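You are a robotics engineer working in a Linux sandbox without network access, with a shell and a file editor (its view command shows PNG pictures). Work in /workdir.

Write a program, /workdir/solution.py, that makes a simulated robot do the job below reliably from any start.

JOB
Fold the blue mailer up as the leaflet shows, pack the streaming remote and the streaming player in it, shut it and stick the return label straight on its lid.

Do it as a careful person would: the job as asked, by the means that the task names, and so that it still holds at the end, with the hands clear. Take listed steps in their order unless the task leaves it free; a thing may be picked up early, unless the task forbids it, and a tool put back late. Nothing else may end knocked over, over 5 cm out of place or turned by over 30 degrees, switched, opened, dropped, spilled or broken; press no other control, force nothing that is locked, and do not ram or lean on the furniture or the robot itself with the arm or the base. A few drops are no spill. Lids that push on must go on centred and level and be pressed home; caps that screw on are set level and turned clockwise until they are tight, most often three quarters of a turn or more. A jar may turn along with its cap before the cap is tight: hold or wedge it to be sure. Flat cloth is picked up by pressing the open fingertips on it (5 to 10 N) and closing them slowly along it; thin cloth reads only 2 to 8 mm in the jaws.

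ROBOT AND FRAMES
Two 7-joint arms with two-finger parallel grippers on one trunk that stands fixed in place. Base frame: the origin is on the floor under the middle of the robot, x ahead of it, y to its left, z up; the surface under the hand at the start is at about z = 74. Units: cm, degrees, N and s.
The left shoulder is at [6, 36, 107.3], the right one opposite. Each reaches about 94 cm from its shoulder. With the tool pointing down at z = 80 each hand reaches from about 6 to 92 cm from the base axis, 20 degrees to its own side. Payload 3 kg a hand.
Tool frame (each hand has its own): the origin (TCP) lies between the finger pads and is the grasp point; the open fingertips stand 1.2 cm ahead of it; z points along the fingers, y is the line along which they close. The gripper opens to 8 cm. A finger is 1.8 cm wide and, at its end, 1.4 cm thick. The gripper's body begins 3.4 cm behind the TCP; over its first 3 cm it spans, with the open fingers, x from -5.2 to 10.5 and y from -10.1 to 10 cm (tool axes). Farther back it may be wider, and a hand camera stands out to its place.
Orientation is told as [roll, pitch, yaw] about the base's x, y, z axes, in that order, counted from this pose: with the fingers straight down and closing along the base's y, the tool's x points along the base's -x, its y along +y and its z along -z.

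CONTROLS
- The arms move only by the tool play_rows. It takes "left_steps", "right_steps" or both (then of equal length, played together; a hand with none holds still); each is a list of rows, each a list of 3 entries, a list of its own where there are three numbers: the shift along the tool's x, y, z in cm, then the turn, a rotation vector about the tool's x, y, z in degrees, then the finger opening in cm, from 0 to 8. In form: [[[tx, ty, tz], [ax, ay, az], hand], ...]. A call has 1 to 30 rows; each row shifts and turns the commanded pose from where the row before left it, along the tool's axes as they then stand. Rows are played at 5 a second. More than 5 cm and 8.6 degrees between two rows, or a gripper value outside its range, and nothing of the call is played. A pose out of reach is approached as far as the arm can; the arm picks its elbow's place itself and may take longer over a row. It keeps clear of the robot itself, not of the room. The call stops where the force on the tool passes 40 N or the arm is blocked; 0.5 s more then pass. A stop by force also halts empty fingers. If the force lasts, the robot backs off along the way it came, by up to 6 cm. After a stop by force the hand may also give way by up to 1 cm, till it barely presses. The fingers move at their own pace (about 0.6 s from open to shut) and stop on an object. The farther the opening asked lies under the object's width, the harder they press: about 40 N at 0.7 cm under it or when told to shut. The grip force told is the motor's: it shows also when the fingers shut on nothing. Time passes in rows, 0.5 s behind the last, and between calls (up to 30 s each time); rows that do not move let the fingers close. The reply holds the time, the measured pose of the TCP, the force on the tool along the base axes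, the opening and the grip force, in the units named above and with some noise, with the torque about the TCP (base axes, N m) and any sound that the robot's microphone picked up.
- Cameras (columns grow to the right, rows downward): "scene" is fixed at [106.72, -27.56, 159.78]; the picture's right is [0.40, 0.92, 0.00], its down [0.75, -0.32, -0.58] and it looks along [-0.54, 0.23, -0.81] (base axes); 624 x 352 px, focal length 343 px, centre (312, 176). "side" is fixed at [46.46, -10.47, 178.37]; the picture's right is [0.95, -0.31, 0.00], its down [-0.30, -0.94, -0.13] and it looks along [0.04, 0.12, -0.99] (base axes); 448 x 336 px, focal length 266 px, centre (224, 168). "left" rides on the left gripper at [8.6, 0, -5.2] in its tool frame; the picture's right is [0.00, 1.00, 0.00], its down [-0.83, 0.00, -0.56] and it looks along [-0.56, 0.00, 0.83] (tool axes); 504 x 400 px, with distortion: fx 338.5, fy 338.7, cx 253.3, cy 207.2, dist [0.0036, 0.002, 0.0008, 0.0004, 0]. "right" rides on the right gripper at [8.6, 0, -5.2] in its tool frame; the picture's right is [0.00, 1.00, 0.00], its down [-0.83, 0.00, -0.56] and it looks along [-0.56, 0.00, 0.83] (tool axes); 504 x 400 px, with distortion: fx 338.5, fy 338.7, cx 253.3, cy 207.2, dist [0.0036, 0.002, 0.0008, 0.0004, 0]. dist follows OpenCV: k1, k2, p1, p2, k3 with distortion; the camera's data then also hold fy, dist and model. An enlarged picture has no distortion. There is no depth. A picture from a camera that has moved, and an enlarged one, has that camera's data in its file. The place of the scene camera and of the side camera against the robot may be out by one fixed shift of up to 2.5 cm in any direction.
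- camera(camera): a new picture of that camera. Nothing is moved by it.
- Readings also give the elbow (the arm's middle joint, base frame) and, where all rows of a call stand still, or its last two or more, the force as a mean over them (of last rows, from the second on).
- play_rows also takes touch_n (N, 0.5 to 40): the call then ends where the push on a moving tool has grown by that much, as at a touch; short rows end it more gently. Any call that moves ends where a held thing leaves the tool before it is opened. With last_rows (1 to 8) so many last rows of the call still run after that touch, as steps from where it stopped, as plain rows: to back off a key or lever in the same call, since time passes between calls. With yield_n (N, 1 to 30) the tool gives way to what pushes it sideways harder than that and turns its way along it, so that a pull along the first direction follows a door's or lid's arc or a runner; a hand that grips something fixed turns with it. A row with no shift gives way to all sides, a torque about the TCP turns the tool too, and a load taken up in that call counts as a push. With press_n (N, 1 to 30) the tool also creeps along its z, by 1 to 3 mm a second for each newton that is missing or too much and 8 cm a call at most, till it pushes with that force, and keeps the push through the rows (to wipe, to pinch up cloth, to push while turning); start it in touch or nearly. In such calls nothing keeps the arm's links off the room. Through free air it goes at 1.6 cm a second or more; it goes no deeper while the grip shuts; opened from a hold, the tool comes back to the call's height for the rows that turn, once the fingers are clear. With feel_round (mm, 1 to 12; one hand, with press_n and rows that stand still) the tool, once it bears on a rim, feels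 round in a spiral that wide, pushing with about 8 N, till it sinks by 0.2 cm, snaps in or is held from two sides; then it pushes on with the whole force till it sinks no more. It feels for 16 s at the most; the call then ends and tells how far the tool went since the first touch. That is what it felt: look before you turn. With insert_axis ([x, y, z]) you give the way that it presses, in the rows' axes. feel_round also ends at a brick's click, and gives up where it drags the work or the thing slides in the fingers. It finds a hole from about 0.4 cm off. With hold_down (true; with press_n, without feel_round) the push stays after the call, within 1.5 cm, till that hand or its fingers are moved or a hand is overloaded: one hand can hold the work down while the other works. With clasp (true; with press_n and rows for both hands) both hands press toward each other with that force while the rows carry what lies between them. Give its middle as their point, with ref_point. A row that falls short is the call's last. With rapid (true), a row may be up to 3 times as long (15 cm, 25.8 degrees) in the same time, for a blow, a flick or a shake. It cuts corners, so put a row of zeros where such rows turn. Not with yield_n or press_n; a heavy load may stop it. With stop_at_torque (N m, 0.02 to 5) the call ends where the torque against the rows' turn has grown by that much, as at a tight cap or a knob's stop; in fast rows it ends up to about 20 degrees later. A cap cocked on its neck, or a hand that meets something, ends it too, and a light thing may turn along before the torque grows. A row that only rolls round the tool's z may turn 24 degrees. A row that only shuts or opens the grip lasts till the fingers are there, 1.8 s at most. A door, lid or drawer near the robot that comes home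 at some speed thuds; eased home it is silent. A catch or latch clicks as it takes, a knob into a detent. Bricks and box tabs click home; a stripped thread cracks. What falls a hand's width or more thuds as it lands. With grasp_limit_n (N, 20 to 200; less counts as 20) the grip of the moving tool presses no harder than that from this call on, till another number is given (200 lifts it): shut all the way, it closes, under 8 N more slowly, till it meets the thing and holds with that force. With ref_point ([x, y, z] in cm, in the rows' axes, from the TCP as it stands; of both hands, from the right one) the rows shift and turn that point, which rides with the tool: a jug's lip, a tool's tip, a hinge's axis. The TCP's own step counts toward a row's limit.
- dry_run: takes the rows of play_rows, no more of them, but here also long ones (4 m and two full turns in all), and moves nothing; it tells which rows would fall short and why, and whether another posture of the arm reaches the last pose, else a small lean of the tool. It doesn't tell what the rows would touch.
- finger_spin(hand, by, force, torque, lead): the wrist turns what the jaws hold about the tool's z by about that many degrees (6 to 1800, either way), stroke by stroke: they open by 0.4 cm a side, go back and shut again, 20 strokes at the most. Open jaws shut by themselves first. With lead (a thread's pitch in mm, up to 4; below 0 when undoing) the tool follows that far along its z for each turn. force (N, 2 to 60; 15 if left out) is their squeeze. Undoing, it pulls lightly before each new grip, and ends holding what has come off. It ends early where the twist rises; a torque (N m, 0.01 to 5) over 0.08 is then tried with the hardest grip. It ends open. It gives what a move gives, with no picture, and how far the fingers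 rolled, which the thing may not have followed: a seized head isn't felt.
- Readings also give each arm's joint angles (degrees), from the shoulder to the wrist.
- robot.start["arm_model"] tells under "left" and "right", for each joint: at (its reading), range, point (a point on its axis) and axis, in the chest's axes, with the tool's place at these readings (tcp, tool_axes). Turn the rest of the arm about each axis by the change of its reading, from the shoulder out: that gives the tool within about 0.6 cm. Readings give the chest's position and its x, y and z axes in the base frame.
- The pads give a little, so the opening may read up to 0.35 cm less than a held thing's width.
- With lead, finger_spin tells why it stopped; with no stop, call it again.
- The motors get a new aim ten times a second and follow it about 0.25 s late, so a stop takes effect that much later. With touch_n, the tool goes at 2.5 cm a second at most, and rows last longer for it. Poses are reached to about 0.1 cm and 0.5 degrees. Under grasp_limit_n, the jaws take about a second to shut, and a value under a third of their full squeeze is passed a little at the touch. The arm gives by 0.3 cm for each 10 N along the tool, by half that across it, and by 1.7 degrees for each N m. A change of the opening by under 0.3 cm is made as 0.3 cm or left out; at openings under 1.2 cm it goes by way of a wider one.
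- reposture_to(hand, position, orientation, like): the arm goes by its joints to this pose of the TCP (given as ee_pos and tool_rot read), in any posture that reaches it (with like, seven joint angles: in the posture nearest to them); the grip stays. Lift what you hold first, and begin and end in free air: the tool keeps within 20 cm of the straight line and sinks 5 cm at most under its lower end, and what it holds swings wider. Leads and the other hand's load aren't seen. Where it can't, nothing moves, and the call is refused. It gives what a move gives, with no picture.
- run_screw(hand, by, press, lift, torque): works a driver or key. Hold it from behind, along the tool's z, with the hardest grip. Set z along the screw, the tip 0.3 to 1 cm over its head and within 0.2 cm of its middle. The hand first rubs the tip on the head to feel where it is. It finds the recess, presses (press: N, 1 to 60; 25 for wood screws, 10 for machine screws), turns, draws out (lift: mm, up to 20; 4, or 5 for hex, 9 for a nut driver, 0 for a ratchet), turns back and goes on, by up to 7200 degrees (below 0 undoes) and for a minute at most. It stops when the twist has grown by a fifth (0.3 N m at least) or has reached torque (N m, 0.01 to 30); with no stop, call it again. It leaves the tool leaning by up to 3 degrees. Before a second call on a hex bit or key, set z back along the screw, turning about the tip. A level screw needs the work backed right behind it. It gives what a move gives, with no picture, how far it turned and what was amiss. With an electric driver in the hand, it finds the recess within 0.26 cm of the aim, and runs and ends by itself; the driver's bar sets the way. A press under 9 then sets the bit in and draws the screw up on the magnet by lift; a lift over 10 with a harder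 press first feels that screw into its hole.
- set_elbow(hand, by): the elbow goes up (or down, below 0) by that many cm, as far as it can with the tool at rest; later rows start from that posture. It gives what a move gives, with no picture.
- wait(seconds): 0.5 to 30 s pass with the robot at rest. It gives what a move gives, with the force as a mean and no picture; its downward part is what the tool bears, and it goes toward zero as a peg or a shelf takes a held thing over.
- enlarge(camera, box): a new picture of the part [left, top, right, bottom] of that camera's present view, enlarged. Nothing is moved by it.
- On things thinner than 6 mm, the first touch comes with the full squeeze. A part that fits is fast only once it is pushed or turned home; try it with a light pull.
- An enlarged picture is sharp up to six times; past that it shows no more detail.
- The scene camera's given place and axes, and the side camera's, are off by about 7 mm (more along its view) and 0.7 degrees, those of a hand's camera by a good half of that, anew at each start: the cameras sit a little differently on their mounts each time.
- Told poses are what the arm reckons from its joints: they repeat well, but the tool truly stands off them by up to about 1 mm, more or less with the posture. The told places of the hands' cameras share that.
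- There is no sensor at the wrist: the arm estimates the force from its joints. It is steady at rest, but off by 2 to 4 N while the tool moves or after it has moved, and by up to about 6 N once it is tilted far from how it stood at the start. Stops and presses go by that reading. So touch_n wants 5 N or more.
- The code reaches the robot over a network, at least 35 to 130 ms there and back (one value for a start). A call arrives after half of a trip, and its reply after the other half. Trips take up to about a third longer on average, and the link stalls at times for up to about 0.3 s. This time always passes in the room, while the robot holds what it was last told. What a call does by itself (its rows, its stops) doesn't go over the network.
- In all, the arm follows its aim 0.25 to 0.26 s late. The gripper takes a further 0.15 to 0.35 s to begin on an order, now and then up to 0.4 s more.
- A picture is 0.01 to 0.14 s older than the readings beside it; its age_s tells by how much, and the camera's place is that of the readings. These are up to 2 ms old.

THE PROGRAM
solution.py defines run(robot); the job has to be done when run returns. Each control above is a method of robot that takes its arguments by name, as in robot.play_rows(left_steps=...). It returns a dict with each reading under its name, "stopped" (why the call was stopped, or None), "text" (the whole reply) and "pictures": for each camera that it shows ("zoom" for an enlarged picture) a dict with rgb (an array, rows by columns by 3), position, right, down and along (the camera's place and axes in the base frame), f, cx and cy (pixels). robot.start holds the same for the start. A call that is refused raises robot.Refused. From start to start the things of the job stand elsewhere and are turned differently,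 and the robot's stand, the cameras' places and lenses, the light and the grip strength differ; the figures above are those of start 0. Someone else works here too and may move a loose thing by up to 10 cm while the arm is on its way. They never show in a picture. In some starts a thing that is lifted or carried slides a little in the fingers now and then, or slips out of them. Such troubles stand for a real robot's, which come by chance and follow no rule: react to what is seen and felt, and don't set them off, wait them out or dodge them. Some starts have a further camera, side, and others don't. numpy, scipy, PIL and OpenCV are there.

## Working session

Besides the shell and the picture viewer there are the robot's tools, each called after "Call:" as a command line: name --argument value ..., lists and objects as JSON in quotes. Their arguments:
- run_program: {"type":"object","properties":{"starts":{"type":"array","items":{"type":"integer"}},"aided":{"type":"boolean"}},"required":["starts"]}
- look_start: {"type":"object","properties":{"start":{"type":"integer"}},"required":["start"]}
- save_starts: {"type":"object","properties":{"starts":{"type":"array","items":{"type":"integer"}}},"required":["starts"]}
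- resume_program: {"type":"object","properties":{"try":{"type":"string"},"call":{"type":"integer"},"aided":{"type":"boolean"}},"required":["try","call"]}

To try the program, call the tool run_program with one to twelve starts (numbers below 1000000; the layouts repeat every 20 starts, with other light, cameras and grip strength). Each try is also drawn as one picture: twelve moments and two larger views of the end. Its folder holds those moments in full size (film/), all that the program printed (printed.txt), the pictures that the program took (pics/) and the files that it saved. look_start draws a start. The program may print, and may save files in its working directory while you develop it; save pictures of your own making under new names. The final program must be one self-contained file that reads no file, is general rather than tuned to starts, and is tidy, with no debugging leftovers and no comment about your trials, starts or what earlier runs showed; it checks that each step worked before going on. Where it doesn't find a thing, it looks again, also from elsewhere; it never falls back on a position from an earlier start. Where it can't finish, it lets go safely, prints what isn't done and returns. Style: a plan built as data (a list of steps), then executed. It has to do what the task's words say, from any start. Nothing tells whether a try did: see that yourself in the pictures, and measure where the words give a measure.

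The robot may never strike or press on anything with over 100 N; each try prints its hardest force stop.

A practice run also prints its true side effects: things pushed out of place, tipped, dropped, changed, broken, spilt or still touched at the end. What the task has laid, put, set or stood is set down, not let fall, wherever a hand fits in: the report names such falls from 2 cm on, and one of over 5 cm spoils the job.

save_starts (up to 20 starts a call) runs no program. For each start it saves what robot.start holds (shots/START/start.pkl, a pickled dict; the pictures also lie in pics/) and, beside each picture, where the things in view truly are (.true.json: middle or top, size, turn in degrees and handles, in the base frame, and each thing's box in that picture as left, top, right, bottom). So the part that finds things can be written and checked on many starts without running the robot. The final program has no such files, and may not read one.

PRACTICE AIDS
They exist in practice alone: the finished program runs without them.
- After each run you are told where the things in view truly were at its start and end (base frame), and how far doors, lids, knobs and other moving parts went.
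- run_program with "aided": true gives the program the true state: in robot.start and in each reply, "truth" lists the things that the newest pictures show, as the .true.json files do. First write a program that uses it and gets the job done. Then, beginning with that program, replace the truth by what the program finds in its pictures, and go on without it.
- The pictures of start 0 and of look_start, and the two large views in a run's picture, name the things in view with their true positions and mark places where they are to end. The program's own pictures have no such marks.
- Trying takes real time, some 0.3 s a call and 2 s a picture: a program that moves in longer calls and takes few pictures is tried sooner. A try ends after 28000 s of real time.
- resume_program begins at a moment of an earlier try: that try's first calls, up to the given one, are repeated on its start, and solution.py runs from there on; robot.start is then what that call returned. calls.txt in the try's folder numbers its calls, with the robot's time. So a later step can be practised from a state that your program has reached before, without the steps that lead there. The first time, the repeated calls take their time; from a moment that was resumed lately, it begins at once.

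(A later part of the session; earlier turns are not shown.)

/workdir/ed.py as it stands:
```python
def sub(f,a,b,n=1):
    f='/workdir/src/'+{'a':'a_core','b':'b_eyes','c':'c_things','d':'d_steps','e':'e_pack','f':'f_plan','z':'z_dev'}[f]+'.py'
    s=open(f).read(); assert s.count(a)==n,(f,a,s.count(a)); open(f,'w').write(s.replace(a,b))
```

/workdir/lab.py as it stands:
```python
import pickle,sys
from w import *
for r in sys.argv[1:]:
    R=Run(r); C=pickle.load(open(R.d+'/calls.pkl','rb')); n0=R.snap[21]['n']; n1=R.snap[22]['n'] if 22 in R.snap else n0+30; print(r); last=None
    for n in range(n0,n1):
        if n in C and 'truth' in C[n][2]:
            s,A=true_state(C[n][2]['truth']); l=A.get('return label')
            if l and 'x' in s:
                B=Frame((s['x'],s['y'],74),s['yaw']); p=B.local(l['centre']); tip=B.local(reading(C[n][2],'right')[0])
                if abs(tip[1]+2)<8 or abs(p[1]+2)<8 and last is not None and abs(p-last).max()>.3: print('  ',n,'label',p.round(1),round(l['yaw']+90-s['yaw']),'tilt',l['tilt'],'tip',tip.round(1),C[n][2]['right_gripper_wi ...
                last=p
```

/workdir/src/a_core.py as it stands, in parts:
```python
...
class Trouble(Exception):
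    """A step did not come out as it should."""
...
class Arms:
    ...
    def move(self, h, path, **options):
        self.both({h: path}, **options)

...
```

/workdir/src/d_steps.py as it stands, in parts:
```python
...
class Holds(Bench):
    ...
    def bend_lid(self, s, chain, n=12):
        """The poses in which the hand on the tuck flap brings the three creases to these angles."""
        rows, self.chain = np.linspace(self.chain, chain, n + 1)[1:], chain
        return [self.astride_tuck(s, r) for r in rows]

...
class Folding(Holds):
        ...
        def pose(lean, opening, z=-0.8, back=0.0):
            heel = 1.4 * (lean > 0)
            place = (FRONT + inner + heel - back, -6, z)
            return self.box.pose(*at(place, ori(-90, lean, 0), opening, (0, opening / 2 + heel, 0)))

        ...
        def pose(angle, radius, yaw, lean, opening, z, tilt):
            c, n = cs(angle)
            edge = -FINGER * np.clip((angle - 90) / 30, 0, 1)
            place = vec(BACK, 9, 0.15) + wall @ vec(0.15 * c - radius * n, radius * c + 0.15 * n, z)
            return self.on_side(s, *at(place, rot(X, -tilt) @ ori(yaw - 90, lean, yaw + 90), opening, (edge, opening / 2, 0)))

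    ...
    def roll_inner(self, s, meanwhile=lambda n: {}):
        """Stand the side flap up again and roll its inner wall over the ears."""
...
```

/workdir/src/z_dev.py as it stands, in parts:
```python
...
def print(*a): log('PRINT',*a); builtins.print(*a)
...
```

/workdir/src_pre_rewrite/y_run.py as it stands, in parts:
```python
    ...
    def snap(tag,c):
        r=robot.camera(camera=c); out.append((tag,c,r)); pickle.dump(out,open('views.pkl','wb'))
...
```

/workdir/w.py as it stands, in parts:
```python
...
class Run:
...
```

```bash
cd /workdir && ./lo 096_start35 21 200; python3 lab.py 096_start35; cat runs/096_start35/log.txt | cut -c1-200 | tail; ./lo 097_start29 10 230 | head -34 | cut -c1-230;  ./lo 097_start29 10 230 | sed -n 50,70p
```

```text
== 21 lay the label on the lid @534 t1253 real0
  find@536 the label ([57.3, -29.05, 81.5], -15.9) true [57.3, -29.0, 81.5] -15.0 tilt 0
   [reposture:182 @537] r:[ -2.1 -38.1  15. ] F[-2 -3  0] g7.98 | (55.40 10.30 0.0) LT=88 RT=92 RI=87
   [take_label:1295 @538] r:[ -2.  -38.2  14.9] F[-1 -1 -2] g3.98 | (55.40 10.30 0.0) LT=88 RT=92 RI=87
   [take_label:1296 @539] r:[  0.7 -38.9   7.2] F[-4 -2  0] g3.98 | (55.40 10.30 0.0) RT=92 RI=87
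   [take_label:1297 @540] r:[ -0.2 -38.7   8.7] F[-4 -1  0] g1.22 | (55.40 10.30 0.0) RT=92 RI=87
   [take_label:1298 @541] r:[ -0.3 -38.6   8.7] F[-6 -1  1] g0.05 | (55.40 10.30 0.0) RT=92 RI=87
   [take_label:1300 @542] r:[  1.2 -39.1  12.4] F[-5 -3  0] g0.05 | (55.40 10.30 0.0) RT=92 RI=87
   [take_label:1301 @543] r:[  0.4 -38.8  16.4] F[-4 -2 -1] g0.05 | (55.40 10.30 0.0) LT=88 RT=92 RI=87
   [reposture:182 @544] r:[-0.7 -1.9 17. ] F[-4 -2  1] g0.05 | (55.41 10.28 -0.0) LT=88 RT=92 RI=87
   [lay_label:1313 @545] r:[-0.7 -2.1 17.1] F[-4  0 -3] g0.05 | (55.41 10.28 -0.0) LT=88 RT=92 RI=87
   [lay_label:1314 @546] r:[-0.7 -2.  11.2] F[-4 -1  0] g0.05 | (55.41 10.28 -0.0) LT=88 RT=92 RI=87
   [lay_label:1315 @547] r:[-2.6 -2.   7.6] F[-3 -2  0] g0.05 | (55.41 10.28 -0.0) RT=92 RI=87
   [hold_down:762 @548] l:[ 4.5 -1.3 11.5] F[-2  1  2] g0.00 | (55.42 10.26 -0.3) RT=92 RI=87
   [hold_down:763 @549] l:[ 2.3 -2.4  8.2] F[0 2 2] g0.00 | (55.41 10.31 -0.0) RT=92 RI=87
   [hold_down:764 @550] l:[ 2.4 -2.3  6.7] F[-2  1  4] g0.00 | (55.41 10.31 -0.0) RT=92 RI=87
   [hold_down:765 @551] l:[ 2.4 -2.3  6.7] F[-5  2 13] g0.00 | (55.41 10.31 -0.0) tuck=88 RT=92 RI=87
   [lay_label:1317 @552] r:[-2.  -2.   8.3] F[-3  0  0] g1.85 | (55.41 10.31 -0.0) tuck=88 RT=92 RI=87
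   [lay_label:1318 @553] r:[-6.  -1.9  8.3] F[-4 -3 -2] g1.85 | (55.41 10.31 -0.0) tuck=88 RT=92 RI=87
   [let_up:776 @554] r:[-10.9  -2.   14.7] F[-4 -2  1] g1.85 | (55.41 10.28 -0.0) tuck=88 RT=92 RI=87
   [let_up:776 @555] l:[ 4.3 -1.1 11.1] F[0 0 1] g0.00 | (55.41 10.31 -0.1) tuck=88 LT=88 RT=92 RI=87
   [park:200 @556] l:[ 4.4 -1.1 15.1] F[0 0 1] g0.00 | (55.41 10.31 -0.0) tuck=88 LT=88 RT=92 RI=87
  find@562 the label ([55.37, 8.33, 80.16], 0.5) true [55.3, 8.2, 80.0] 1.0 tilt 3
  look@566 m0 (55.53 10.24 -0.2) lid=95 tuck=88 | err (0.13 -0.05 -0.2) LT-8 LI+9 
096_start35
   544 label [ 1.3 -2.1 14.9] 0 tilt 49 tip [-0.6 -2.  17. ] 0.05 [-3.9, -2.3, 0.7]
   545 label [ 1.3 -2.2 14.9] 0 tilt 49 tip [-0.6 -2.2 17.1] 0.05 [-4.2, 0.1, -2.9]
   546 label [ 1.5 -2.1  9.2] 0 tilt 45 tip [-0.6 -2.1 11.2] 0.05 [-3.8, -1.3, 0.3]
   547 label [ 0.4 -2.1  7.3] 0 tilt 10 tip [-2.5 -2.1  7.6] 0.05 [-2.8, -2.2, -0.4]
   548 label [ 0.3 -2.1  7.3] 0 tilt 11 tip [-2.5 -2.   7.6] 0.05 [-4.0, -2.9, -1.5]
   549 label [ 0.3 -2.   7.3] 0 tilt 10 tip [-2.5 -2.1  7.6] 0.05 [-4.2, -2.7, -1.4]
   550 label [ 0.3 -2.   7.3] 0 tilt 11 tip [-2.5 -2.1  7.6] 0.05 [-4.4, -2.6, -1.5]
   551 label [ 0.3 -2.   7.3] 0 tilt 12 tip [-2.5 -2.1  7.6] 0.05 [-3.7, -2.3, -1.6]
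   552 label [ 0.3 -2.1  7.3] 1 tilt 12 tip [-1.9 -2.1  8.3] 1.85 [-3.3, -0.4, 0.1]
   553 label [-0.1 -2.1  6.1] 1 tilt 2 tip [-5.8 -2.   8.3] 1.85 [-3.8, -2.8, -1.9]
   554 label [-0.1 -2.1  6.1] 1 tilt 1 tip [-10.8  -2.   14.7] 1.85 [-3.9, -2.2, 0.6]
   555 label [-0.1 -2.1  6. ] 1 tilt 3 tip [-10.7  -2.   14.7] 1.85 [-4.0, -2.6, 0.0]
   556 label [-0.1 -2.1  6. ] 1 tilt 3 tip [-10.7  -2.   14.7] 1.85 [-3.7, -1.4, -0.2]
   557 label [-0.1 -2.1  6. ] 1 tilt 3 tip [-10.7  -2.   14.7] 1.85 [-1.8, -1.0, 0.7]
   558 label [-0.1 -2.1  6. ] 1 tilt 3 tip [-10.7  -2.   14.7] 1.85 [-1.8, -1.0, 0.7]
  find@562 the label ([55.37, 8.33, 80.16], 0.5) true [55.3, 8.2, 80.0] 1.0 tilt 3
  look@566 m0 (55.53 10.24 -0.2) lid=95 tuck=88 | err (0.13 -0.05 -0.2) LT-8 LI+9 
== 22 press the label on @566 t1328 real118
  find@568 the label ([55.37, 8.31, 80.16], -0.0) true [55.3, 8.2, 80.0] 1.0 tilt 3
  look@595 m0 (55.82 10.05 -0.1) tuck=85 | err (0.11 -0.08 -0.2) LT-8 LI+9 
== 23 have the label straight and wholly on the lid @595 t1384 real186
  find@597 the label ([55.65, 8.15, 80.16], 0.7) true [55.6, 8.1, 80.0] 1.0 tilt 3
  look@601 m0 (55.82 10.11 0.0) lid=95 tuck=84 | err (0.11 -0.02 -0.1) tuck-4 LT-8 LI+9 
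PRINT The mailer is folded, packed, shut and labelled.
END @601 real196
== 10 roll the right inner wall in and lock it @344 t781 real0
   [pinch:781 @345] l:[-6.4  3.   8.4] F[ 2 -1 -1] g5.00 | (52.40 6.80 1.2) F=83 B=68 lid=20 RO=52 RI=67 RFE=81
   [pinch:782 @346] l:[-5.9  3.1  3.9] F[ 1 -1 -1] g5.00 | (52.40 6.80 1.2) F=83 B=68 lid=20 RO=52 RI=67 RFE=81
   [pinch:783 @347] l:[-5.9  3.1  3.9] F[ 1 -2 -1] g1.20 | (52.40 6.80 1.2) F=83 B=68 lid=20 RO=52 RI=67 RFE=81
   [pinch:784 @348] l:[-5.9  3.1  3.9] F[ 1 -2  0] g0.29 | (52.38 6.82 1.6) F=83 B=68 lid=20 RO=52 RI=66 RFE=81
   [pinch_front:800 @349] l:[-5.8  3.1  3.9] F[ 2 -1 -2] g0.29 | (52.40 6.80 1.2) F=83 B=68 lid=20 RO=50 RI=66 RFE=80
   [slide:849 @350] l:[-3.1  3.2  3.9] F[ 0 -1 -2] g0.29 | (55.10 6.74 0.1) F=83 lid=20 RO=49 RI=66 RFE=80
   [unpinch:790 @351] l:[-5.8  3.2  3.9] F[ 0 -1 -2] g5.00 | (55.10 6.74 0.1) F=83 lid=20 RO=49 RI=66 RFE=80
   [unpinch:791 @352] l:[-6.4  3.1  8.9] F[ 0  0 -1] g5.00 | (55.12 6.74 0.3) F=83 lid=20 RI=66 RFE=80
   [park:200 @353] l:[-6.5  3.1 27.9] F[ 0  0 -1] g5.00 | (55.11 6.73 0.5) F=83 lid=20 RT=36 RI=66 RFE=80
  look@357 m0 (54.95 6.93 0.5) F=84 lid=23 LFE=67 RO=49 RT=40 RI=52 RFE=94 | err (-0.15 0.23 0.5) LFE-6 RT+5 
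   [pinch:781 @358] l:[ 8.3  7.  22.5] F[1 0 0] g8.00 | (55.12 6.74 0.3) F=83 lid=20 RI=66
   [pinch:782 @359] l:[ 8.4  5.5 19. ] F[ 0  0 -1] g8.00 | (55.12 6.74 0.3) F=83 lid=20 RI=66
   [pinch:783 @360] l:[ 8.3  5.4 19. ] F[ 0  0 -1] g1.20 | (55.12 6.74 0.3) F=83 lid=20 RI=66
   [pinch:784 @361] l:[ 8.3  5.4 19. ] F[0 1 0] g0.29 | (55.30 6.67 0.6) F=83 B=68 lid=20 RI=66
   [roll_inner:1052 @362] r:[ -2.8 -14.2  10.5] F[ 2 -1  3] g7.96 | (55.40 6.66 0.6) F=83 lid=20 RO=49 RT=36 RI=66 RFE=80
   [roll_inner:1053 @363] r:[-1.9 -6.4  7.1] F[ 2 -4  2] g8.00 | (55.41 6.81 -0.0) tilt1 F=81 B=69 lid=21 RO=90 RT=35 RI=66 RFE=90 RBE=93
   [roll_inner:1060 @364] l:[ 0.3  5.4 18.6] F[3 3 0] g0.29 r:[-1.4 -7.4  5. ] F[ 0 -3  0] g4.60 | (55.41 6.96 1.7) tilt1 F=81 B=88 lid=25 RO=90 RT=36 RI=69 RFE=90 RBE=90 RW=-4
   [roll_inner:1061 @365] r:[-1.5 -7.8  3.4] F[ 0 -1  1] g3.38 | (55.41 7.11 1.1) tilt1 F=81 B=89 lid=25 RO=90 RT=49 RI=90 RFE=90 RBE=90
   [lock_right:1097 @366] l:[ 5.6  5.4 19.6] F[2 1 0] g0.29 | (55.41 7.13 0.6) tilt1 F=81 B=79 lid=18 tuck=-5 RO=89 RT=49 RI=91 RFE=89 RBE=89
   [latch:1071 @367] r:[-1.5 -8.3  2.2] F[-2  2  4] g2.47 | (55.00 7.08 0.8) tilt1 F=81 B=78 lid=18 tuck=-4 RO=89 RT=54 RI=107 RFE=89 RBE=89
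   [latch:1074 @368] r:[-1.5 -8.4  2.2] F[-1  2  5] g2.01 | (55.11 7.13 0.6) tilt1 F=81 B=78 lid=17 tuck=-4 RO=90 RT=52 RI=113 RFE=89 RBE=89
   [latch:1074 @369] r:[-1.5 -8.6  2.2] F[0 2 4] g1.54 | (55.01 7.01 1.1) tilt1 F=81 B=79 lid=16 RO=90 RT=48 RI=121 RFE=90 RBE=90
   [latch:1074 @370] r:[-1.6 -8.8  2.2] F[3 2 1] g1.29 | (54.91 6.91 1.1) tilt1 F=81 B=79 lid=14 RO=90 RT=54 RI=122 RFE=90 RBE=90
   [latch:1074 @371] r:[-1.6 -8.9  2.1] F[2 6 3] g1.27 | (54.90 6.86 1.4) tilt1 F=81 B=80 lid=13 RO=90 RT=57 RI=122 RFE=90 RBE=90
   [latch:1074 @372] r:[-1.6 -9.   2.1] F[0 2 4] g1.06 | (54.91 6.88 1.1) tilt1 F=81 B=80 lid=13 RO=90 RT=59 RI=120 RFE=90 RBE=90
   [latch:1074 @373] r:[-1.6 -9.1  2.1] F[-1  0  4] g0.89 | (55.01 6.93 0.6) tilt1 F=81 B=81 lid=13 RO=90 RT=60 RI=119 RFE=90 RBE=90
   [latch:1077 @374] r:[-1.5 -9.1  2.1] F[-4 -5 17] g0.95 | (55.11 6.96 0.6) tilt1 F=81 B=81 lid=13 RO=90 RT=63 RI=117 RFE=90 RBE=90
   [latch:1078 @375] r:[-1.5 -9.   2.1] F[-2  1  7] g0.89 | (55.11 6.93 0.6) tilt1 F=81 B=81 lid=13 RO=90 RT=60 RI=119 RFE=90 RBE=90
   [latch:1074 @376] r:[-1.5 -9.   2.1] F[-1  2  2] g0.97 | (55.00 6.91 0.8) tilt1 F=81 B=81 lid=12 RO=90 RT=60 RI=120 RFE=90 RBE=90
   [latch:1074 @377] r:[-1.6 -8.9  2.1] F[0 5 5] g1.20 | (54.91 6.81 1.1) tilt1 F=81 B=81 lid=12 RO=90 RT=59 RI=120 RFE=90 RBE=90
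   [latch:1074 @378] r:[-1.6 -9.   2. ] F[0 0 6] g1.01 | (55.01 6.86 0.6) tilt1 F=81 B=81 lid=12 RO=90 RT=63 RI=117 RFE=90 RBE=90
   [latch:1074 @379] r:[-1.5 -9.   2.1] F[ 0 -1  5] g0.89 | (55.10 6.93 0.2) tilt1 F=82 B=81 lid=12 RO=90 RT=64 RI=116 RFE=90 RBE=90
   [latch:1077 @380] r:[-1.5 -9.1  2. ] F[-3 -8 16] g0.95 | (55.20 6.96 0.2) F=82 B=82 lid=13 RO=90 RT=67 RI=113 RFE=90 RBE=90
   [latch:1074 @396] r:[-1.5 -9.   2. ] F[0 0 5] g1.03 | (55.10 6.86 0.2) F=82 B=82 lid=12 RO=90 RT=67 RI=113 RFE=90 RBE=90
   [latch:1074 @397] r:[-1.5 -9.   2. ] F[ 2 -3  5] g0.91 | (55.12 6.91 0.3) tilt1 F=82 B=82 lid=12 RO=90 RT=69 RI=111 RFE=90 RBE=90
   [latch:1077 @398] r:[-1.4 -9.1  2. ] F[-6 -8 18] g0.97 | (55.20 6.93 0.2) F=82 B=82 lid=12 RO=90 RT=72 RI=108 RFE=90 RBE=90
   [latch:1078 @399] r:[-1.5 -9.   2. ] F[ 2 -1  4] g0.91 | (55.11 6.96 0.6) tilt1 F=82 B=82 lid=12 RO=90 RT=70 RI=110 RFE=90 RBE=90
   [latch:1074 @400] r:[-1.5 -9.   2.1] F[2 1 6] g0.99 | (55.01 6.91 1.1) tilt1 F=82 B=82 RO=90 RT=66 RI=114 RFE=90 RBE=90
   [latch:1074 @401] r:[-1.5 -9.   2. ] F[2 2 6] g1.20 | (54.91 6.81 1.1) tilt1 F=82 B=82 RO=90 RT=62 RI=117 RFE=90 RBE=90
   [latch:1074 @402] r:[-1.5 -9.   2. ] F[ 0 -1  6] g1.03 | (55.10 6.86 0.2) tilt1 F=82 B=82 lid=12 RO=90 RT=68 RI=112 RFE=90 RBE=90
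   [latch:1074 @403] r:[-1.5 -9.1  2. ] F[ 1 -3  5] g0.91 | (55.11 6.88 0.6) tilt1 F=82 B=82 RO=90 RT=71 RI=109 RFE=90 RBE=90
   [latch:1077 @404] r:[-1.5 -9.1  2. ] F[-3 -7 19] g0.97 | (55.20 6.93 0.2) F=82 B=82 lid=12 RO=90 RT=74 RI=106 RFE=90 RBE=90
   [latch:1078 @405] r:[-1.5 -9.   2. ] F[ 3 -1  5] g0.93 | (55.11 6.96 0.6) tilt1 F=82 B=82 RO=90 RT=72 RI=109 RFE=90 RBE=90
   [latch:1074 @406] r:[-1.5 -9.   2. ] F[0 2 4] g0.99 | (55.01 6.91 1.1) tilt1 F=82 B=82 RO=90 RT=67 RI=113 RFE=90 RBE=90
   [latch:1074 @407] r:[-1.5 -9.   2. ] F[1 3 7] g1.20 | (55.00 6.81 0.8) tilt1 F=82 B=82 RO=90 RT=63 RI=117 RFE=90 RBE=90
   [latch:1074 @408] r:[-1.5 -9.   2. ] F[-1  0  6] g1.03 | (55.10 6.83 0.2) F=82 B=82 lid=12 RO=90 RT=70 RI=110 RFE=90 RBE=90
PRINT roll the right inner wall in and lock it: the tabs have not clicked home
   [let_go:1410 @409] l:[ 5.6  7.5 24. ] F[0 0 0] g2.79 | (55.11 6.86 0.6) tilt1 F=82 B=82 lid=16 RO=90 RT=71 RI=110 RFE=90 RBE=90
   [let_go:1410 @410] r:[-2.2 -9.5  6.6] F[0 1 0] g3.50 | (53.32 5.16 0.9) tilt20 F=82 B=79 lid=16 RO=88 RT=51 RI=91 RFE=89 RBE=89
   [park:200 @411] l:[ 5.5  7.4 27.8] F[ 1  2 -1] g2.79 | (53.23 5.23 1.2) tilt20 F=82 B=79 lid=16 RO=87 RT=51 RI=91 RFE=89 RBE=89
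   [park:200 @414] r:[-2.3 -9.5 27.6] F[0 1 0] g3.48 | (41.17 1.83 25.6) tilt71 F=80 B=71 lid=15 RO=53 RT=40 RI=71
  look@426 m221/164/185/185 (54.95 6.93 0.5) F=84 B=65 lid=23 LFE=67 RO=49 RT=40 RI=52 RFE=94 RBE=88 | err (12.95 4.69 -25.0) F+4 LFE-6 RFE+15 tilt71
PRINT roll the right inner wall in and lock it: the mailer is not to be made out
== 10 roll the right inner wall in and lock it @426 t945 real278
```

```bash
cd /workdir && for r in 24 25 31 33 35 39; do echo $r $(grep -B0 "look@" runs/095_start$r/loud.txt | awk '/RO=[0-9]/{print; exit}' | cut -c1-100); ./lo 095_start$r 10 200 | grep "lock_right\|latch" | sed -n '1p;3p;7p' | sed 's/.*| //'; ./lo 095_start$r 10 200 | grep -c latch; done
python3 - <<'E'
from w import *
for r in (24,25,31,33,35,39,29):
    R=Run(f'095_start{r}'); s=R.snap[10]['job']['state']; print(r,[round(s[k]) for k in('back','lid','tuck')])
E
```

```text
24 look@266 m0 (54.78 8.83 1.0) B=56 LFE=70 RO=42 RBE=90 | err (-0.12 0.03 -0.0) LFE-6
(54.61 8.88 1.1) F=85 B=85 RO=90 RT=94 RI=40 RFE=90 RBE=90
(54.77 8.91 0.9) F=85 B=84 RO=90 RT=76 RI=92 RFE=90 RBE=90
  >>@282 latch:1059 heard: click, click
8
25 look@272 m0 (55.13 13.31 0.6) B=60 LT=5 LFE=69 RO=40 RI=7 RBE=90 | err (-0.07 0.03 -0.1) LT+5 LFE-
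(55.21 13.43 0.6) F=85 B=85 RO=90 RT=96 RI=38 RFE=90 RBE=90
(55.21 13.48 0.6) F=86 B=85 RO=89 RT=79 RI=89 RFE=89 RBE=89
(55.00 13.26 1.4) tilt1 F=86 B=85 RO=90 RT=66 RI=114 RFE=90 RBE=90
10
31 look@305 m0 (55.22 5.03 0.0) F=86 B=59 tuck=-6 LFE=72 RO=44 RI=-6 | err (0.02 0.03 0.0) tuck-7 RI-
(54.51 5.08 -0.0) F=84 B=84 lid=4 RO=90 RT=89 RI=46 RFE=94 RBE=90
(54.71 5.11 -0.0) F=84 B=84 RO=90 RT=76 RI=92 RFE=90 RBE=90
(54.60 4.96 0.2) F=84 B=83 RO=90 RT=79 RI=101 RFE=89 RBE=89
8
33 look@288 m0 (55.27 11.00 0.3) B=55 lid=12 LFE=71 LBE=89 RO=40 RBE=91 | err (0.07 0.11 0.3) LFE-4
(55.11 11.01 -0.0) F=85 B=85 RO=90 RT=96 RI=38 RFE=90 RBE=90
(55.31 11.11 -0.0) F=86 B=83 RO=90 RT=73 RI=98 RFE=90 RBE=90
(55.10 10.88 0.8) F=86 B=82 RO=90 RT=78 RI=102 RFE=89 RBE=89
8
35 look@282 m7/7/7/7 (54.96 16.30 0.4) B=59 tuck=-6 LFE=70 RO=43 RT=-9 RI=7 RFE=85 RBE=90 | err (-0.0
(54.11 16.41 -0.0) tilt1 F=86 B=86 lid=0 tuck=4 RO=90 RT=97 RI=36 RFE=90 RBE=90
(54.61 16.46 0.6) tilt1 F=86 B=84 RO=90 RT=77 RI=91 RFE=90 RBE=90
  >>@299 latch:1059 heard: click, click
8
39 look@275 m0 (54.67 8.88 -0.0) B=55 LFE=71 RO=45 RFE=82 RBE=92 | err (-0.23 0.08 -0.0) LFE-4
(54.82 8.91 0.3) F=85 B=85 RO=90 RT=94 RI=39 RFE=90 RBE=90
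(54.92 9.08 0.3) tilt1 F=85 B=86 RO=90 RT=72 RI=100 RFE=90 RBE=90
(54.81 8.83 0.6) tilt1 F=85 B=85 RO=90 RT=76 RI=105 RFE=90 RBE=90
8
24 [56, 10, 0]
25 [60, 7, 1]
31 [59, 6, -6]
33 [55, 12, 1]
35 [59, 7, -6]
39 [55, 8, 1]
29 [56, 7, -10]
```

```bash
cd /workdir && cat > t2.py <<'E'
from ed import sub
sub('d','''        self.roll_inner(-1, lambda n: {'left': self.bend_lid(1, (93, 16, 7), n)})
        self.arms.move('left', self.bend_lid(1, (90, -2, 3)), rest=1)
''','''        lid = float(np.clip(self.state['lid'] - 6, 0, 17))              # a lid that is bent forward has to be led farther
        self.roll_inner(-1, lambda n: {'left': self.bend_lid(1, (93, 16, 7), n)})
        self.arms.move('left', self.bend_lid(1, (90, lid, 3)), rest=1)
''')
sub('d','''                    return
        raise Trouble('the tabs have not clicked home')''','''                    return
        arms.move(h, [pose(1.9, gap, 0) for gap in range(2, 9)] + [pose(5, 8, 10), pose(9, 8, 10)], step=0.6)
        raise Trouble('the tabs have not clicked home')''')
E
python3 t2.py; ./mk from=095_start29:10@344 last=12
```

```text
resume 095_start29 call 344 t 781.0
```

Call:
resume_program --try "095_start29" --call 344 --aided true

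```text
start 29: the program ran to its end; ended at 1068 s after 129 calls; force stops 0; side effects: none; picture: runs/098_start29/film.png
truly, at the start (base frame, cm): blue mailer middle [47.2, -4.2, 74.1], turned -74.0 degrees; streaming remote middle [53.3, 32.3, 74.8], turned -76.0 degrees; blue mailer inside top [47.6, -4.1, 74.3], turned -74.0 degrees; streaming player middle [66.3, 29.8, 74.8], turned 176.0 degrees; return label middle [52.6, -38.7, 81.5], turned -112.0 degrees; blue mailer right outer wall middle [50.5, -16.0, 74.1], turned to -0.0 degrees (shut 90.0, open 0.0); blue mailer right wall top middle [51.4, -19.2, 74.1], turned to 0.0 degrees (shut 90.0, open 0.0); blue mailer right back ear middle [58.2, -12.9, 74.1], turned to 0.0 degrees (shut 90.0, open 0.0); blue mailer right inner wall middle [52.3, -22.3, 74.1], turned to 0.0 degrees (shut 90.0, open 0.0); blue mailer right front ear middle [42.4, -17.4, 74.1], turned to -0.0 degrees (shut 90.0, open 0.0); blue mailer right lid wing middle [66.0, -9.6, 74.1], turned to 0.0 degrees (shut 90.0, open 0.0); blue mailer left lid wing middle [60.3, 10.3, 74.1], turned to 0.0 degrees (shut 90.0, open 0.0); blue mailer back wall middle [55.2, -1.9, 74.1], turned to -0.0 degrees (shut 90.0, open 0.0); blue mailer left inner wall middle [42.0, 13.9, 74.1], turned to 0.0 degrees (shut 90.0, open 0.0); blue mailer left back ear middle [52.0, 9.0, 74.1], turned to 0.0 degrees (shut 90.0, open 0.0); blue mailer left wall top middle [42.9, 10.8, 74.1], turned to 0.0 degrees (shut 90.0, open 0.0)
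truly, at the end (base frame, cm): blue mailer middle [55.0, 0.0, 74.1], turned -89.0 degrees; streaming remote middle [42.7, 52.8, 74.8], turned 0.0 degrees; blue mailer inside top [55.4, 0.0, 74.3], turned -89.0 degrees; streaming player middle [54.3, 44.1, 74.8], turned 176.0 degrees; return label middle [52.6, -38.7, 81.5], turned -112.0 degrees; label feeder middle [56.4, -40.3, 77.7], turned -112.0 degrees; blue mailer left lid wing middle [60.6, 10.5, 85.3], turned to 0.0 degrees (shut 90.0, open 0.0); blue mailer right lid wing middle [61.1, -10.2, 85.3], turned to -1.4 degrees (shut 90.0, open 0.0); blue mailer tuck flap middle [61.2, 0.2, 93.1], turned to -0.7 degrees (shut 90.0, open 0.0); blue mailer left wall top middle [54.8, 9.1, 80.1], turned to 81.5 degrees (shut 90.0, open 0.0); blue mailer right wall top middle [55.2, -9.0, 80.1], turned to 78.2 degrees (shut 90.0, open 0.0); blue mailer left outer wall middle [54.8, 9.4, 77.1], turned to 89.6 degrees (shut 90.0, open 0.0); blue mailer right outer wall middle [55.2, -9.3, 77.1], turned to 89.6 degrees (shut 90.0, open 0.0); blue mailer left front ear middle [51.8, 9.0, 77.0], turned to 89.5 degrees (shut 90.0, open 0.0); blue mailer right front ear middle [52.2, -9.0, 77.0], turned to 89.5 degrees (shut 90.0, open 0.0); blue mailer left inner wall middle [54.8, 8.7, 77.3], turned to 97.7 degrees (shut 90.0, open 0.0)
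truly, parts that move: blue mailer right outer wall turns from 90 (shut) to 0 (open) degrees: -0 at the start, -0 to 90.4 on the way, 89.6 at the end; blue mailer right wall top turns from 90 (shut) to 0 (open) degrees: 0 at the start, 0 to 81.6 on the way, 78.2 at the end; blue mailer right back ear turns from 90 (shut) to 0 (open) degrees: 0 at the start, 0 to 93.3 on the way, 89.5 at the end; blue mailer right inner wall turns from 90 (shut) to 0 (open) degrees: 0 at the start, 0 to 119.9 on the way, 101 at the end; blue mailer right front ear turns from 90 (shut) to 0 (open) degrees: -0 at the start, -0 to 90.1 on the way, 89.5 at the end; blue mailer right lid wing turns from 90 (shut) to 0 (open) degrees: 0 at the start, -2.6 to 0 on the way, -1.4 at the end; blue mailer left lid wing turns from 90 (shut) to 0 (open) degrees: 0 at the start, 0 to 0 on the way, 0 at the end; blue mailer back wall turns from 90 (shut) to 0 (open) degrees: -0 at the start, -0 to 89.2 on the way, 89.2 at the end
The mailer is folded, packed, shut and labelled.
```

```bash
cd /workdir && ls runs | tail -4 && cut -c1-170 runs/098_start29/log.txt && ./lo 098_start29 10 200 | grep "lock_right\|latch" | sed 's/.*| //' | head -20; grep -n "led farther\|pose(9, 8, 10)\|unworked" src/d_steps.py | cut -c1-150
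```

```text
095_start39
096_start35
097_start29
098_start29
resumed (52.40 6.80 1.0) RT=36
== 10 roll the right inner wall in and lock it @344 t781 real0
  look@357 m0 (55.14 6.84 0.5) F=83 lid=23 LT=4 LI=5 LFE=71 RO=50 RT=42 RI=49 RFE=94 | err (-0.06 0.14 0.5) LO-4 LT+4 LI+4 RT+7 
  STOP@368 latch:1074 stopped in row 3 (right hand): the held thing left the tool; the commanded pose is now the measured one
  >>@399 latch:1077 heard: click, click
  look@413 m0 (55.35 7.09 1.1) F=93 B=86 lid=-0 LI=4 LFE=69 RO=90 RT=80 RI=100 RFE=90 RBE=90 | err (-0.05 0.19 0.1) LI+4 LFE-5 
== 11 raise the left side wall @413 t923 real267
  look@425 m0 (54.99 0.13 0.5) LO=-5 LT=5 LI=4 LFE=67 | err (-0.01 0.13 0.5) LT+5 LI+4 LFE-6 
  look@446 m0 (54.85 0.12 1.1) F=90 LO=41 LI=2 LFE=69 | err (-0.02 -0.02 0.2) LT-20 LFE-15 
== 12 roll the left inner wall in and lock it @446 t1002 real401
  >>@461 latch:1074 heard: click, click
  look@473 m0 (55.05 -0.06 1.5) F=90 B=90 lid=-4 LO=90 LT=80 LI=100 LFE=90 LBE=90 | err (0.05 -0.09 0.3) 
PRINT The mailer is folded, packed, shut and labelled.
END @473 real493
(55.41 7.01 1.1) tilt1 F=81 B=87 lid=23 RO=88 RT=49 RI=91 RFE=89 RBE=89
(55.40 7.11 0.8) tilt1 F=81 B=87 lid=24 RO=89 RT=61 RI=103 RFE=89 RBE=89
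  STOP@368 latch:1074 stopped in row 3 (right hand): the held thing left the tool; the commanded pose is now the measured one
(55.40 7.18 0.8) tilt1 F=81 B=86 lid=24 RO=90 RT=63 RI=112 RFE=90 RBE=90
(55.41 7.21 1.1) tilt1 F=82 B=87 lid=24 RO=90 RT=63 RI=112 RFE=90 RBE=90
(55.31 6.98 1.1) tilt1 F=82 B=87 lid=24 RO=90 RT=61 RI=119 RFE=90 RBE=90
(55.20 6.86 1.4) tilt1 F=82 B=87 lid=23 RO=90 RT=60 RI=119 RFE=90 RBE=90
(55.21 6.81 1.1) tilt1 F=82 B=87 lid=23 RO=90 RT=60 RI=120 RFE=90 RBE=90
(55.31 6.91 1.1) tilt1 F=82 B=87 lid=23 RO=90 RT=64 RI=116 RFE=90 RBE=90
(55.41 6.91 1.1) tilt1 F=82 B=87 lid=22 RO=90 RT=66 RI=114 RFE=90 RBE=90
(55.50 7.01 0.8) tilt1 F=82 B=87 lid=23 RO=90 RT=69 RI=111 RFE=90 RBE=90
(55.50 6.98 0.8) tilt1 F=82 B=87 lid=22 RO=90 RT=66 RI=114 RFE=90 RBE=90
(55.41 6.91 1.1) tilt1 F=82 B=87 lid=22 RO=90 RT=61 RI=119 RFE=90 RBE=90
(55.31 6.81 1.1) tilt1 F=82 B=87 lid=22 RO=90 RT=60 RI=120 RFE=90 RBE=90
(55.42 6.86 0.9) tilt1 F=82 B=87 lid=22 RO=90 RT=67 RI=113 RFE=90 RBE=90
(55.41 6.91 1.1) tilt1 F=82 B=87 lid=22 RO=90 RT=69 RI=111 RFE=90 RBE=90
(55.50 6.98 0.8) tilt1 F=82 B=88 lid=22 RO=90 RT=72 RI=108 RFE=90 RBE=90
(55.50 6.91 0.8) tilt1 F=82 B=88 lid=22 RO=90 RT=69 RI=111 RFE=90 RBE=90
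(55.41 6.88 1.1) tilt1 F=82 B=88 lid=22 RO=90 RT=63 RI=117 RFE=90 RBE=90
(55.31 6.81 1.1) tilt1 F=82 B=88 lid=22 RO=90 RT=60 RI=119 RFE=90 RBE=90
105:        unworked = {name: 0.0 for name in PANELS if self.state[name] == 0 and name not in changed}
106:        fixed = {**unworked, **self.locked, **({} if rocks else {'tilt': 0.0})}
503:        arms.move(h, [pose(1.9, gap, 0) for gap in range(2, 9)] + [pose(5, 8, 10), pose(9, 8, 10)], step=0.6)
519:        lid = float(np.clip(self.state['lid'] - 6, 0, 17))              # a lid that is bent forward has to be led farther
```

```bash
cd /workdir && python3 - <<'E'
from ed import sub
sub('d',"(0, 6, 13, 6) * 6:","(0, 6, 13, 6) * 10:")
E
./mk && tail -3 solution.py
```

```text
RESUME=[]
LAST=99
LOUD=[]
```

Call:
run_program --starts '[40,41,42,47,48,49,52,55,56,57,58]' --aided true

```text
start 40: the program ran to its end; ended at 1370 s after 602 calls; force stops 3, the hardest at 41 N; side effects: none; picture: runs/099_start40/film.png
truly, at the start (base frame, cm): blue mailer middle [52.8, 6.0, 74.1], turned -70.0 degrees; streaming remote middle [54.1, 37.2, 74.8], turned 170.0 degrees; blue mailer inside top [53.1, 6.1, 74.3], turned -70.0 degrees; streaming player middle [64.4, 33.2, 74.8], turned 165.0 degrees; return label middle [64.3, -33.9, 81.5], turned -85.0 degrees; label feeder middle [68.3, -33.5, 77.7], turned -85.0 degrees; blue mailer right inner wall middle [59.3, -11.6, 74.1], turned to 0.0 degrees (shut 90.0, open 0.0); blue mailer right wall top middle [58.2, -8.6, 74.1], turned to 0.0 degrees (shut 90.0, open 0.0); blue mailer right outer wall middle [57.0, -5.5, 74.1], turned to -0.0 degrees (shut 90.0, open 0.0); blue mailer right back ear middle [64.4, -1.8, 74.1], turned to 0.0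 degrees (shut 90.0, open 0.0); blue mailer right front ear middle [49.0, -7.5, 74.1], turned to -0.0 degrees (shut 90.0, open 0.0); network plug middle [76.6, -43.8, 74.6], turned 90.0 degrees; blue mailer left back ear middle [56.5, 19.5, 74.1], turned to 0.0 degrees (shut 90.0, open 0.0); blue mailer left inner wall middle [46.2, 23.6, 74.1], turned to 0.0 degrees (shut 90.0, open 0.0); blue mailer right lid wing middle [71.9, 2.1, 74.1], turned to 0.0 degrees (shut 90.0, open 0.0); blue mailer left wall top middle [47.3, 20.6, 74.1], turned to 0.0 degrees (shut 90.0, open 0.0)
truly, at the end (base frame, cm): blue mailer middle [54.9, 4.7, 74.1], turned -90.0 degrees; streaming remote middle [54.7, 5.0, 75.1], turned 180.0 degrees; blue mailer inside top [55.3, 4.7, 74.3], turned -90.0 degrees; streaming player middle [55.0, 5.6, 76.7], turned 180.0 degrees; return label middle [54.9, 2.6, 80.0], turned -89.0 degrees; bottom letter boxes door middle [74.7, -60.6, 107.0], turned to 0.0 degrees (shut 0.0, open 105.0); label feeder middle [68.3, -33.5, 77.7], turned -85.0 degrees; blue mailer left wall top middle [54.8, 13.7, 80.0], turned to 93.8 degrees (shut 90.0, open 0.0); blue mailer left outer wall middle [54.8, 14.1, 77.1], turned to 89.6 degrees (shut 90.0, open 0.0); blue mailer left front ear middle [51.8, 13.7, 77.0], turned to 89.5 degrees (shut 90.0, open 0.0); blue mailer left lid wing middle [54.9, 12.8, 77.7], turned to 93.1 degrees (shut 90.0, open 0.0); blue mailer left inner wall middle [54.8, 13.4, 77.1], turned to 85.5 degrees (shut 90.0, open 0.0); blue mailer left back ear middle [57.8, 13.7, 76.9], turned to 89.5 degrees (shut 90.0, open 0.0)
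truly, parts that move: blue mailer right inner wall turns from 90 (shut) to 0 (open) degrees: 0 at the start, 0 to 115 on the way, 97.2 at the end; blue mailer right wall top turns from 90 (shut) to 0 (open) degrees: 0 at the start, 0 to 92.6 on the way, 82 at the end; blue mailer right outer wall turns from 90 (shut) to 0 (open) degrees: -0 at the start, -0 to 93.1 on the way, 89.6 at the end; blue mailer right back ear turns from 90 (shut) to 0 (open) degrees: 0 at the start, -1.2 to 163.8 on the way, 89.5 at the end; blue mailer right front ear turns from 90 (shut) to 0 (open) degrees: -0 at the start, -33.1 to 146.3 on the way, 89.5 at the end; blue mailer left back ear turns from 90 (shut) to 0 (open) degrees: 0 at the start, -3.6 to 166.4 on the way, 89.5 at the end; blue mailer left inner wall turns from 90 (shut) to 0 (open) degrees: 0 at the start, 0 to 111.5 on the way, 85.5 at the end; blue mailer right lid wing turns from 90 (shut) to 0 (open) degrees: 0 at the start, -5 to 172 on the way, 91.5 at the end
crease the front wall: the crease front stands at 140 degrees
The mailer is folded, packed, shut and labelled.

start 41: the program ran to its end; ended at 1393 s after 621 calls; force stops 2, the hardest at 40 N; side effects: none; picture: runs/099_start41/film.png
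truly, at the start (base frame, cm): blue mailer middle [44.9, 0.5, 74.1], turned -106.0 degrees; streaming remote middle [42.2, 32.7, 74.8], turned -138.0 degrees; blue mailer inside top [45.3, 0.4, 74.3], turned -106.0 degrees; streaming player middle [54.9, 36.5, 74.8], turned -20.0 degrees; return label middle [51.5, -31.8, 81.5], turned -64.0 degrees; label feeder middle [55.1, -30.1, 77.7], turned -64.0 degrees; blue mailer right lid wing middle [58.1, -13.9, 74.1], turned to 0.0 degrees (shut 90.0, open 0.0); blue mailer right back ear middle [49.8, -12.6, 74.1], turned to 0.0 degrees (shut 90.0, open 0.0); blue mailer lid middle [60.9, -3.9, 74.1], turned to -0.0 degrees (shut 90.0, open 0.0); blue mailer right wall top middle [40.7, -14.5, 74.1], turned to 0.0 degrees (shut 90.0, open 0.0); blue mailer right inner wall middle [39.9, -17.6, 74.1], turned to 0.0 degrees (shut 90.0, open 0.0); blue mailer right outer wall middle [41.6, -11.3, 74.1], turned to -0.0 degrees (shut 90.0, open 0.0); blue mailer tuck flap middle [68.4, -6.0, 74.1], turned to -0.0 degrees (shut 90.0, open 0.0); blue mailer back wall middle [53.0, -1.7, 74.1], turned to -0.0 degrees (shut 90.0, open 0.0); blue mailer right front ear middle [34.0, -8.2, 74.1], turned to -0.0 degrees (shut 90.0, open 0.0); network plug middle [66.6, -43.8, 74.6], turned 90.0 degrees
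truly, at the end (base frame, cm): blue mailer middle [55.3, 10.0, 74.1], turned -90.0 degrees; streaming remote middle [55.0, 10.6, 75.1], turned 179.0 degrees; blue mailer inside top [55.7, 10.0, 74.3], turned -90.0 degrees; streaming player middle [55.2, 10.2, 76.7], turned -1.0 degrees; return label middle [55.2, 8.0, 80.0], turned -89.0 degrees; bottom letter boxes door middle [64.7, -60.6, 107.0], turned to 0.0 degrees (shut 0.0, open 105.0); label feeder middle [55.1, -30.1, 77.7], turned -64.0 degrees; blue mailer left wall top middle [55.4, 19.0, 80.1], turned to 88.3 degrees (shut 90.0, open 0.0); blue mailer left front ear middle [52.3, 19.0, 77.0], turned to 89.5 degrees (shut 90.0, open 0.0); blue mailer left outer wall middle [55.4, 19.3, 77.1], turned to 89.5 degrees (shut 90.0, open 0.0); blue mailer left lid wing middle [55.4, 18.1, 77.7], turned to 91.7 degrees (shut 90.0, open 0.0); blue mailer left inner wall middle [55.4, 18.6, 77.2], turned to 91.0 degrees (shut 90.0, open 0.0); blue mailer left back ear middle [58.3, 19.0, 76.9], turned to 89.5 degrees (shut 90.0, open 0.0); network plug middle [66.6, -43.8, 74.6], turned 90.0 degrees; blue mailer lid middle [55.4, 10.0, 79.8], turned to 91.5 degrees (shut 90.0, open 0.0); network plug middle [66.6, -48.2, 74.6], turned 90.0 degrees
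truly, parts that move: blue mailer right lid wing turns from 90 (shut) to 0 (open) degrees: 0 at the start, -8.4 to 172 on the way, 92.9 at the end; blue mailer right back ear turns from 90 (shut) to 0 (open) degrees: 0 at the start, -1.1 to 169.3 on the way, 89.5 at the end; blue mailer lid turns from 90 (shut) to 0 (open) degrees: -0 at the start, -98 to 91.5 on the way, 91.5 at the end; blue mailer right wall top turns from 90 (shut) to 0 (open) degrees: 0 at the start, 0 to 94.9 on the way, 93.5 at the end; blue mailer right inner wall turns from 90 (shut) to 0 (open) degrees: 0 at the start, 0 to 114.6 on the way, 85.8 at the end; blue mailer right outer wall turns from 90 (shut) to 0 (open) degrees: -0 at the start, -0 to 93.4 on the way, 89.5 at the end; blue mailer tuck flap turns from 90 (shut) to 0 (open) degrees: -0 at the start, -2.1 to 119.4 on the way, 88.1 at the end; blue mailer back wall turns from 90 (shut) to 0 (open) degrees: -0 at the start, -0.4 to 138.8 on the way, 91 at the end
crease the front wall: the crease front stands at 139 degrees
The mailer is folded, packed, shut and labelled.

start 42: the program ran to its end; ended at 1374 s after 617 calls; force stops 1, the hardest at 40 N; side effects: rp label is still touched; picture: runs/099_start42/film.png
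truly, at the start (base frame, cm): blue mailer middle [47.0, -14.4, 74.1], turned -114.0 degrees; streaming remote middle [47.8, 19.7, 74.8], turned -15.0 degrees; blue mailer inside top [47.3, -14.5, 74.3], turned -114.0 degrees; streaming player middle [64.2, 20.4, 74.8], turned 121.0 degrees; return label middle [50.6, -45.5, 81.5], turned -94.0 degrees; label feeder middle [54.6, -45.8, 77.7], turned -94.0 degrees; blue mailer right lid wing middle [57.8, -30.6, 74.1], turned to 0.0 degrees (shut 90.0, open 0.0); blue mailer right back ear middle [49.8, -28.1, 74.1], turned to 0.0 degrees (shut 90.0, open 0.0); blue mailer lid middle [62.0, -21.2, 74.1], turned to -0.0 degrees (shut 90.0, open 0.0); blue mailer tuck flap middle [69.2, -24.4, 74.1], turned to -0.0 degrees (shut 90.0, open 0.0); blue mailer back wall middle [54.6, -17.8, 74.1], turned to -0.0 degrees (shut 90.0, open 0.0); blue mailer left inner wall middle [54.7, 2.8, 74.1], turned to 0.0 degrees (shut 90.0, open 0.0); blue mailer right outer wall middle [41.9, -25.6, 74.1], turned to -0.0 degrees (shut 90.0, open 0.0); blue mailer right wall top middle [40.6, -28.6, 74.1], turned to 0.0 degrees (shut 90.0, open 0.0); blue mailer right inner wall middle [39.2, -31.5, 74.1], turned to 0.0 degrees (shut 90.0, open 0.0); blue mailer left wall top middle [53.4, -0.1, 74.1], turned to 0.0 degrees (shut 90.0, open 0.0)
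truly, at the end (base frame, cm): blue mailer middle [56.8, -0.3, 74.1], turned -87.0 degrees; streaming remote middle [56.5, 0.0, 75.1], turned 3.0 degrees; blue mailer inside top [57.2, -0.2, 74.3], turned -87.0 degrees; streaming player middle [56.6, 0.5, 76.7], turned -177.0 degrees; return label middle [54.0, -36.5, 107.8], turned 89.0 degrees; label feeder middle [54.6, -45.8, 77.7], turned -94.0 degrees; blue mailer right wall top middle [57.2, -9.3, 80.1], turned to 84.2 degrees (shut 90.0, open 0.0); blue mailer left wall top middle [56.3, 8.8, 80.1], turned to 89.3 degrees (shut 90.0, open 0.0); teal t-shirt middle [78.0, 38.3, 78.1], its own corners (two of the hem, then the upper outer ends) [[84.4, 38.3, 74.6], [78.3, 38.1, 74.6], [74.5, 47.7, 74.6], [83.0, 30.2, 74.6]], the middle of its top edge [70.4, 41.2, 75.1], 18% lying open; bottom letter boxes door middle [69.7, -75.6, 107.0], turned to 0.0 degrees (shut 0.0, open 105.0); blue mailer right front ear middle [54.2, -9.4, 77.0], turned to 89.5 degrees (shut 90.0, open 0.0); blue mailer right outer wall middle [57.2, -9.6, 77.1], turned to 89.6 degrees (shut 90.0, open 0.0); blue mailer left outer wall middle [56.3, 9.1, 77.1], turned to 89.5 degrees (shut 90.0, open 0.0); blue mailer left front ear middle [53.3, 8.6, 77.0], turned to 89.5 degrees (shut 90.0, open 0.0); blue mailer right lid wing middle [57.3, -8.3, 77.7], turned to 92.4 degrees (shut 90.0, open 0.0); blue mailer right inner wall middle [57.2, -8.9, 77.2], turned to 95.1 degrees (shut 90.0, open 0.0)
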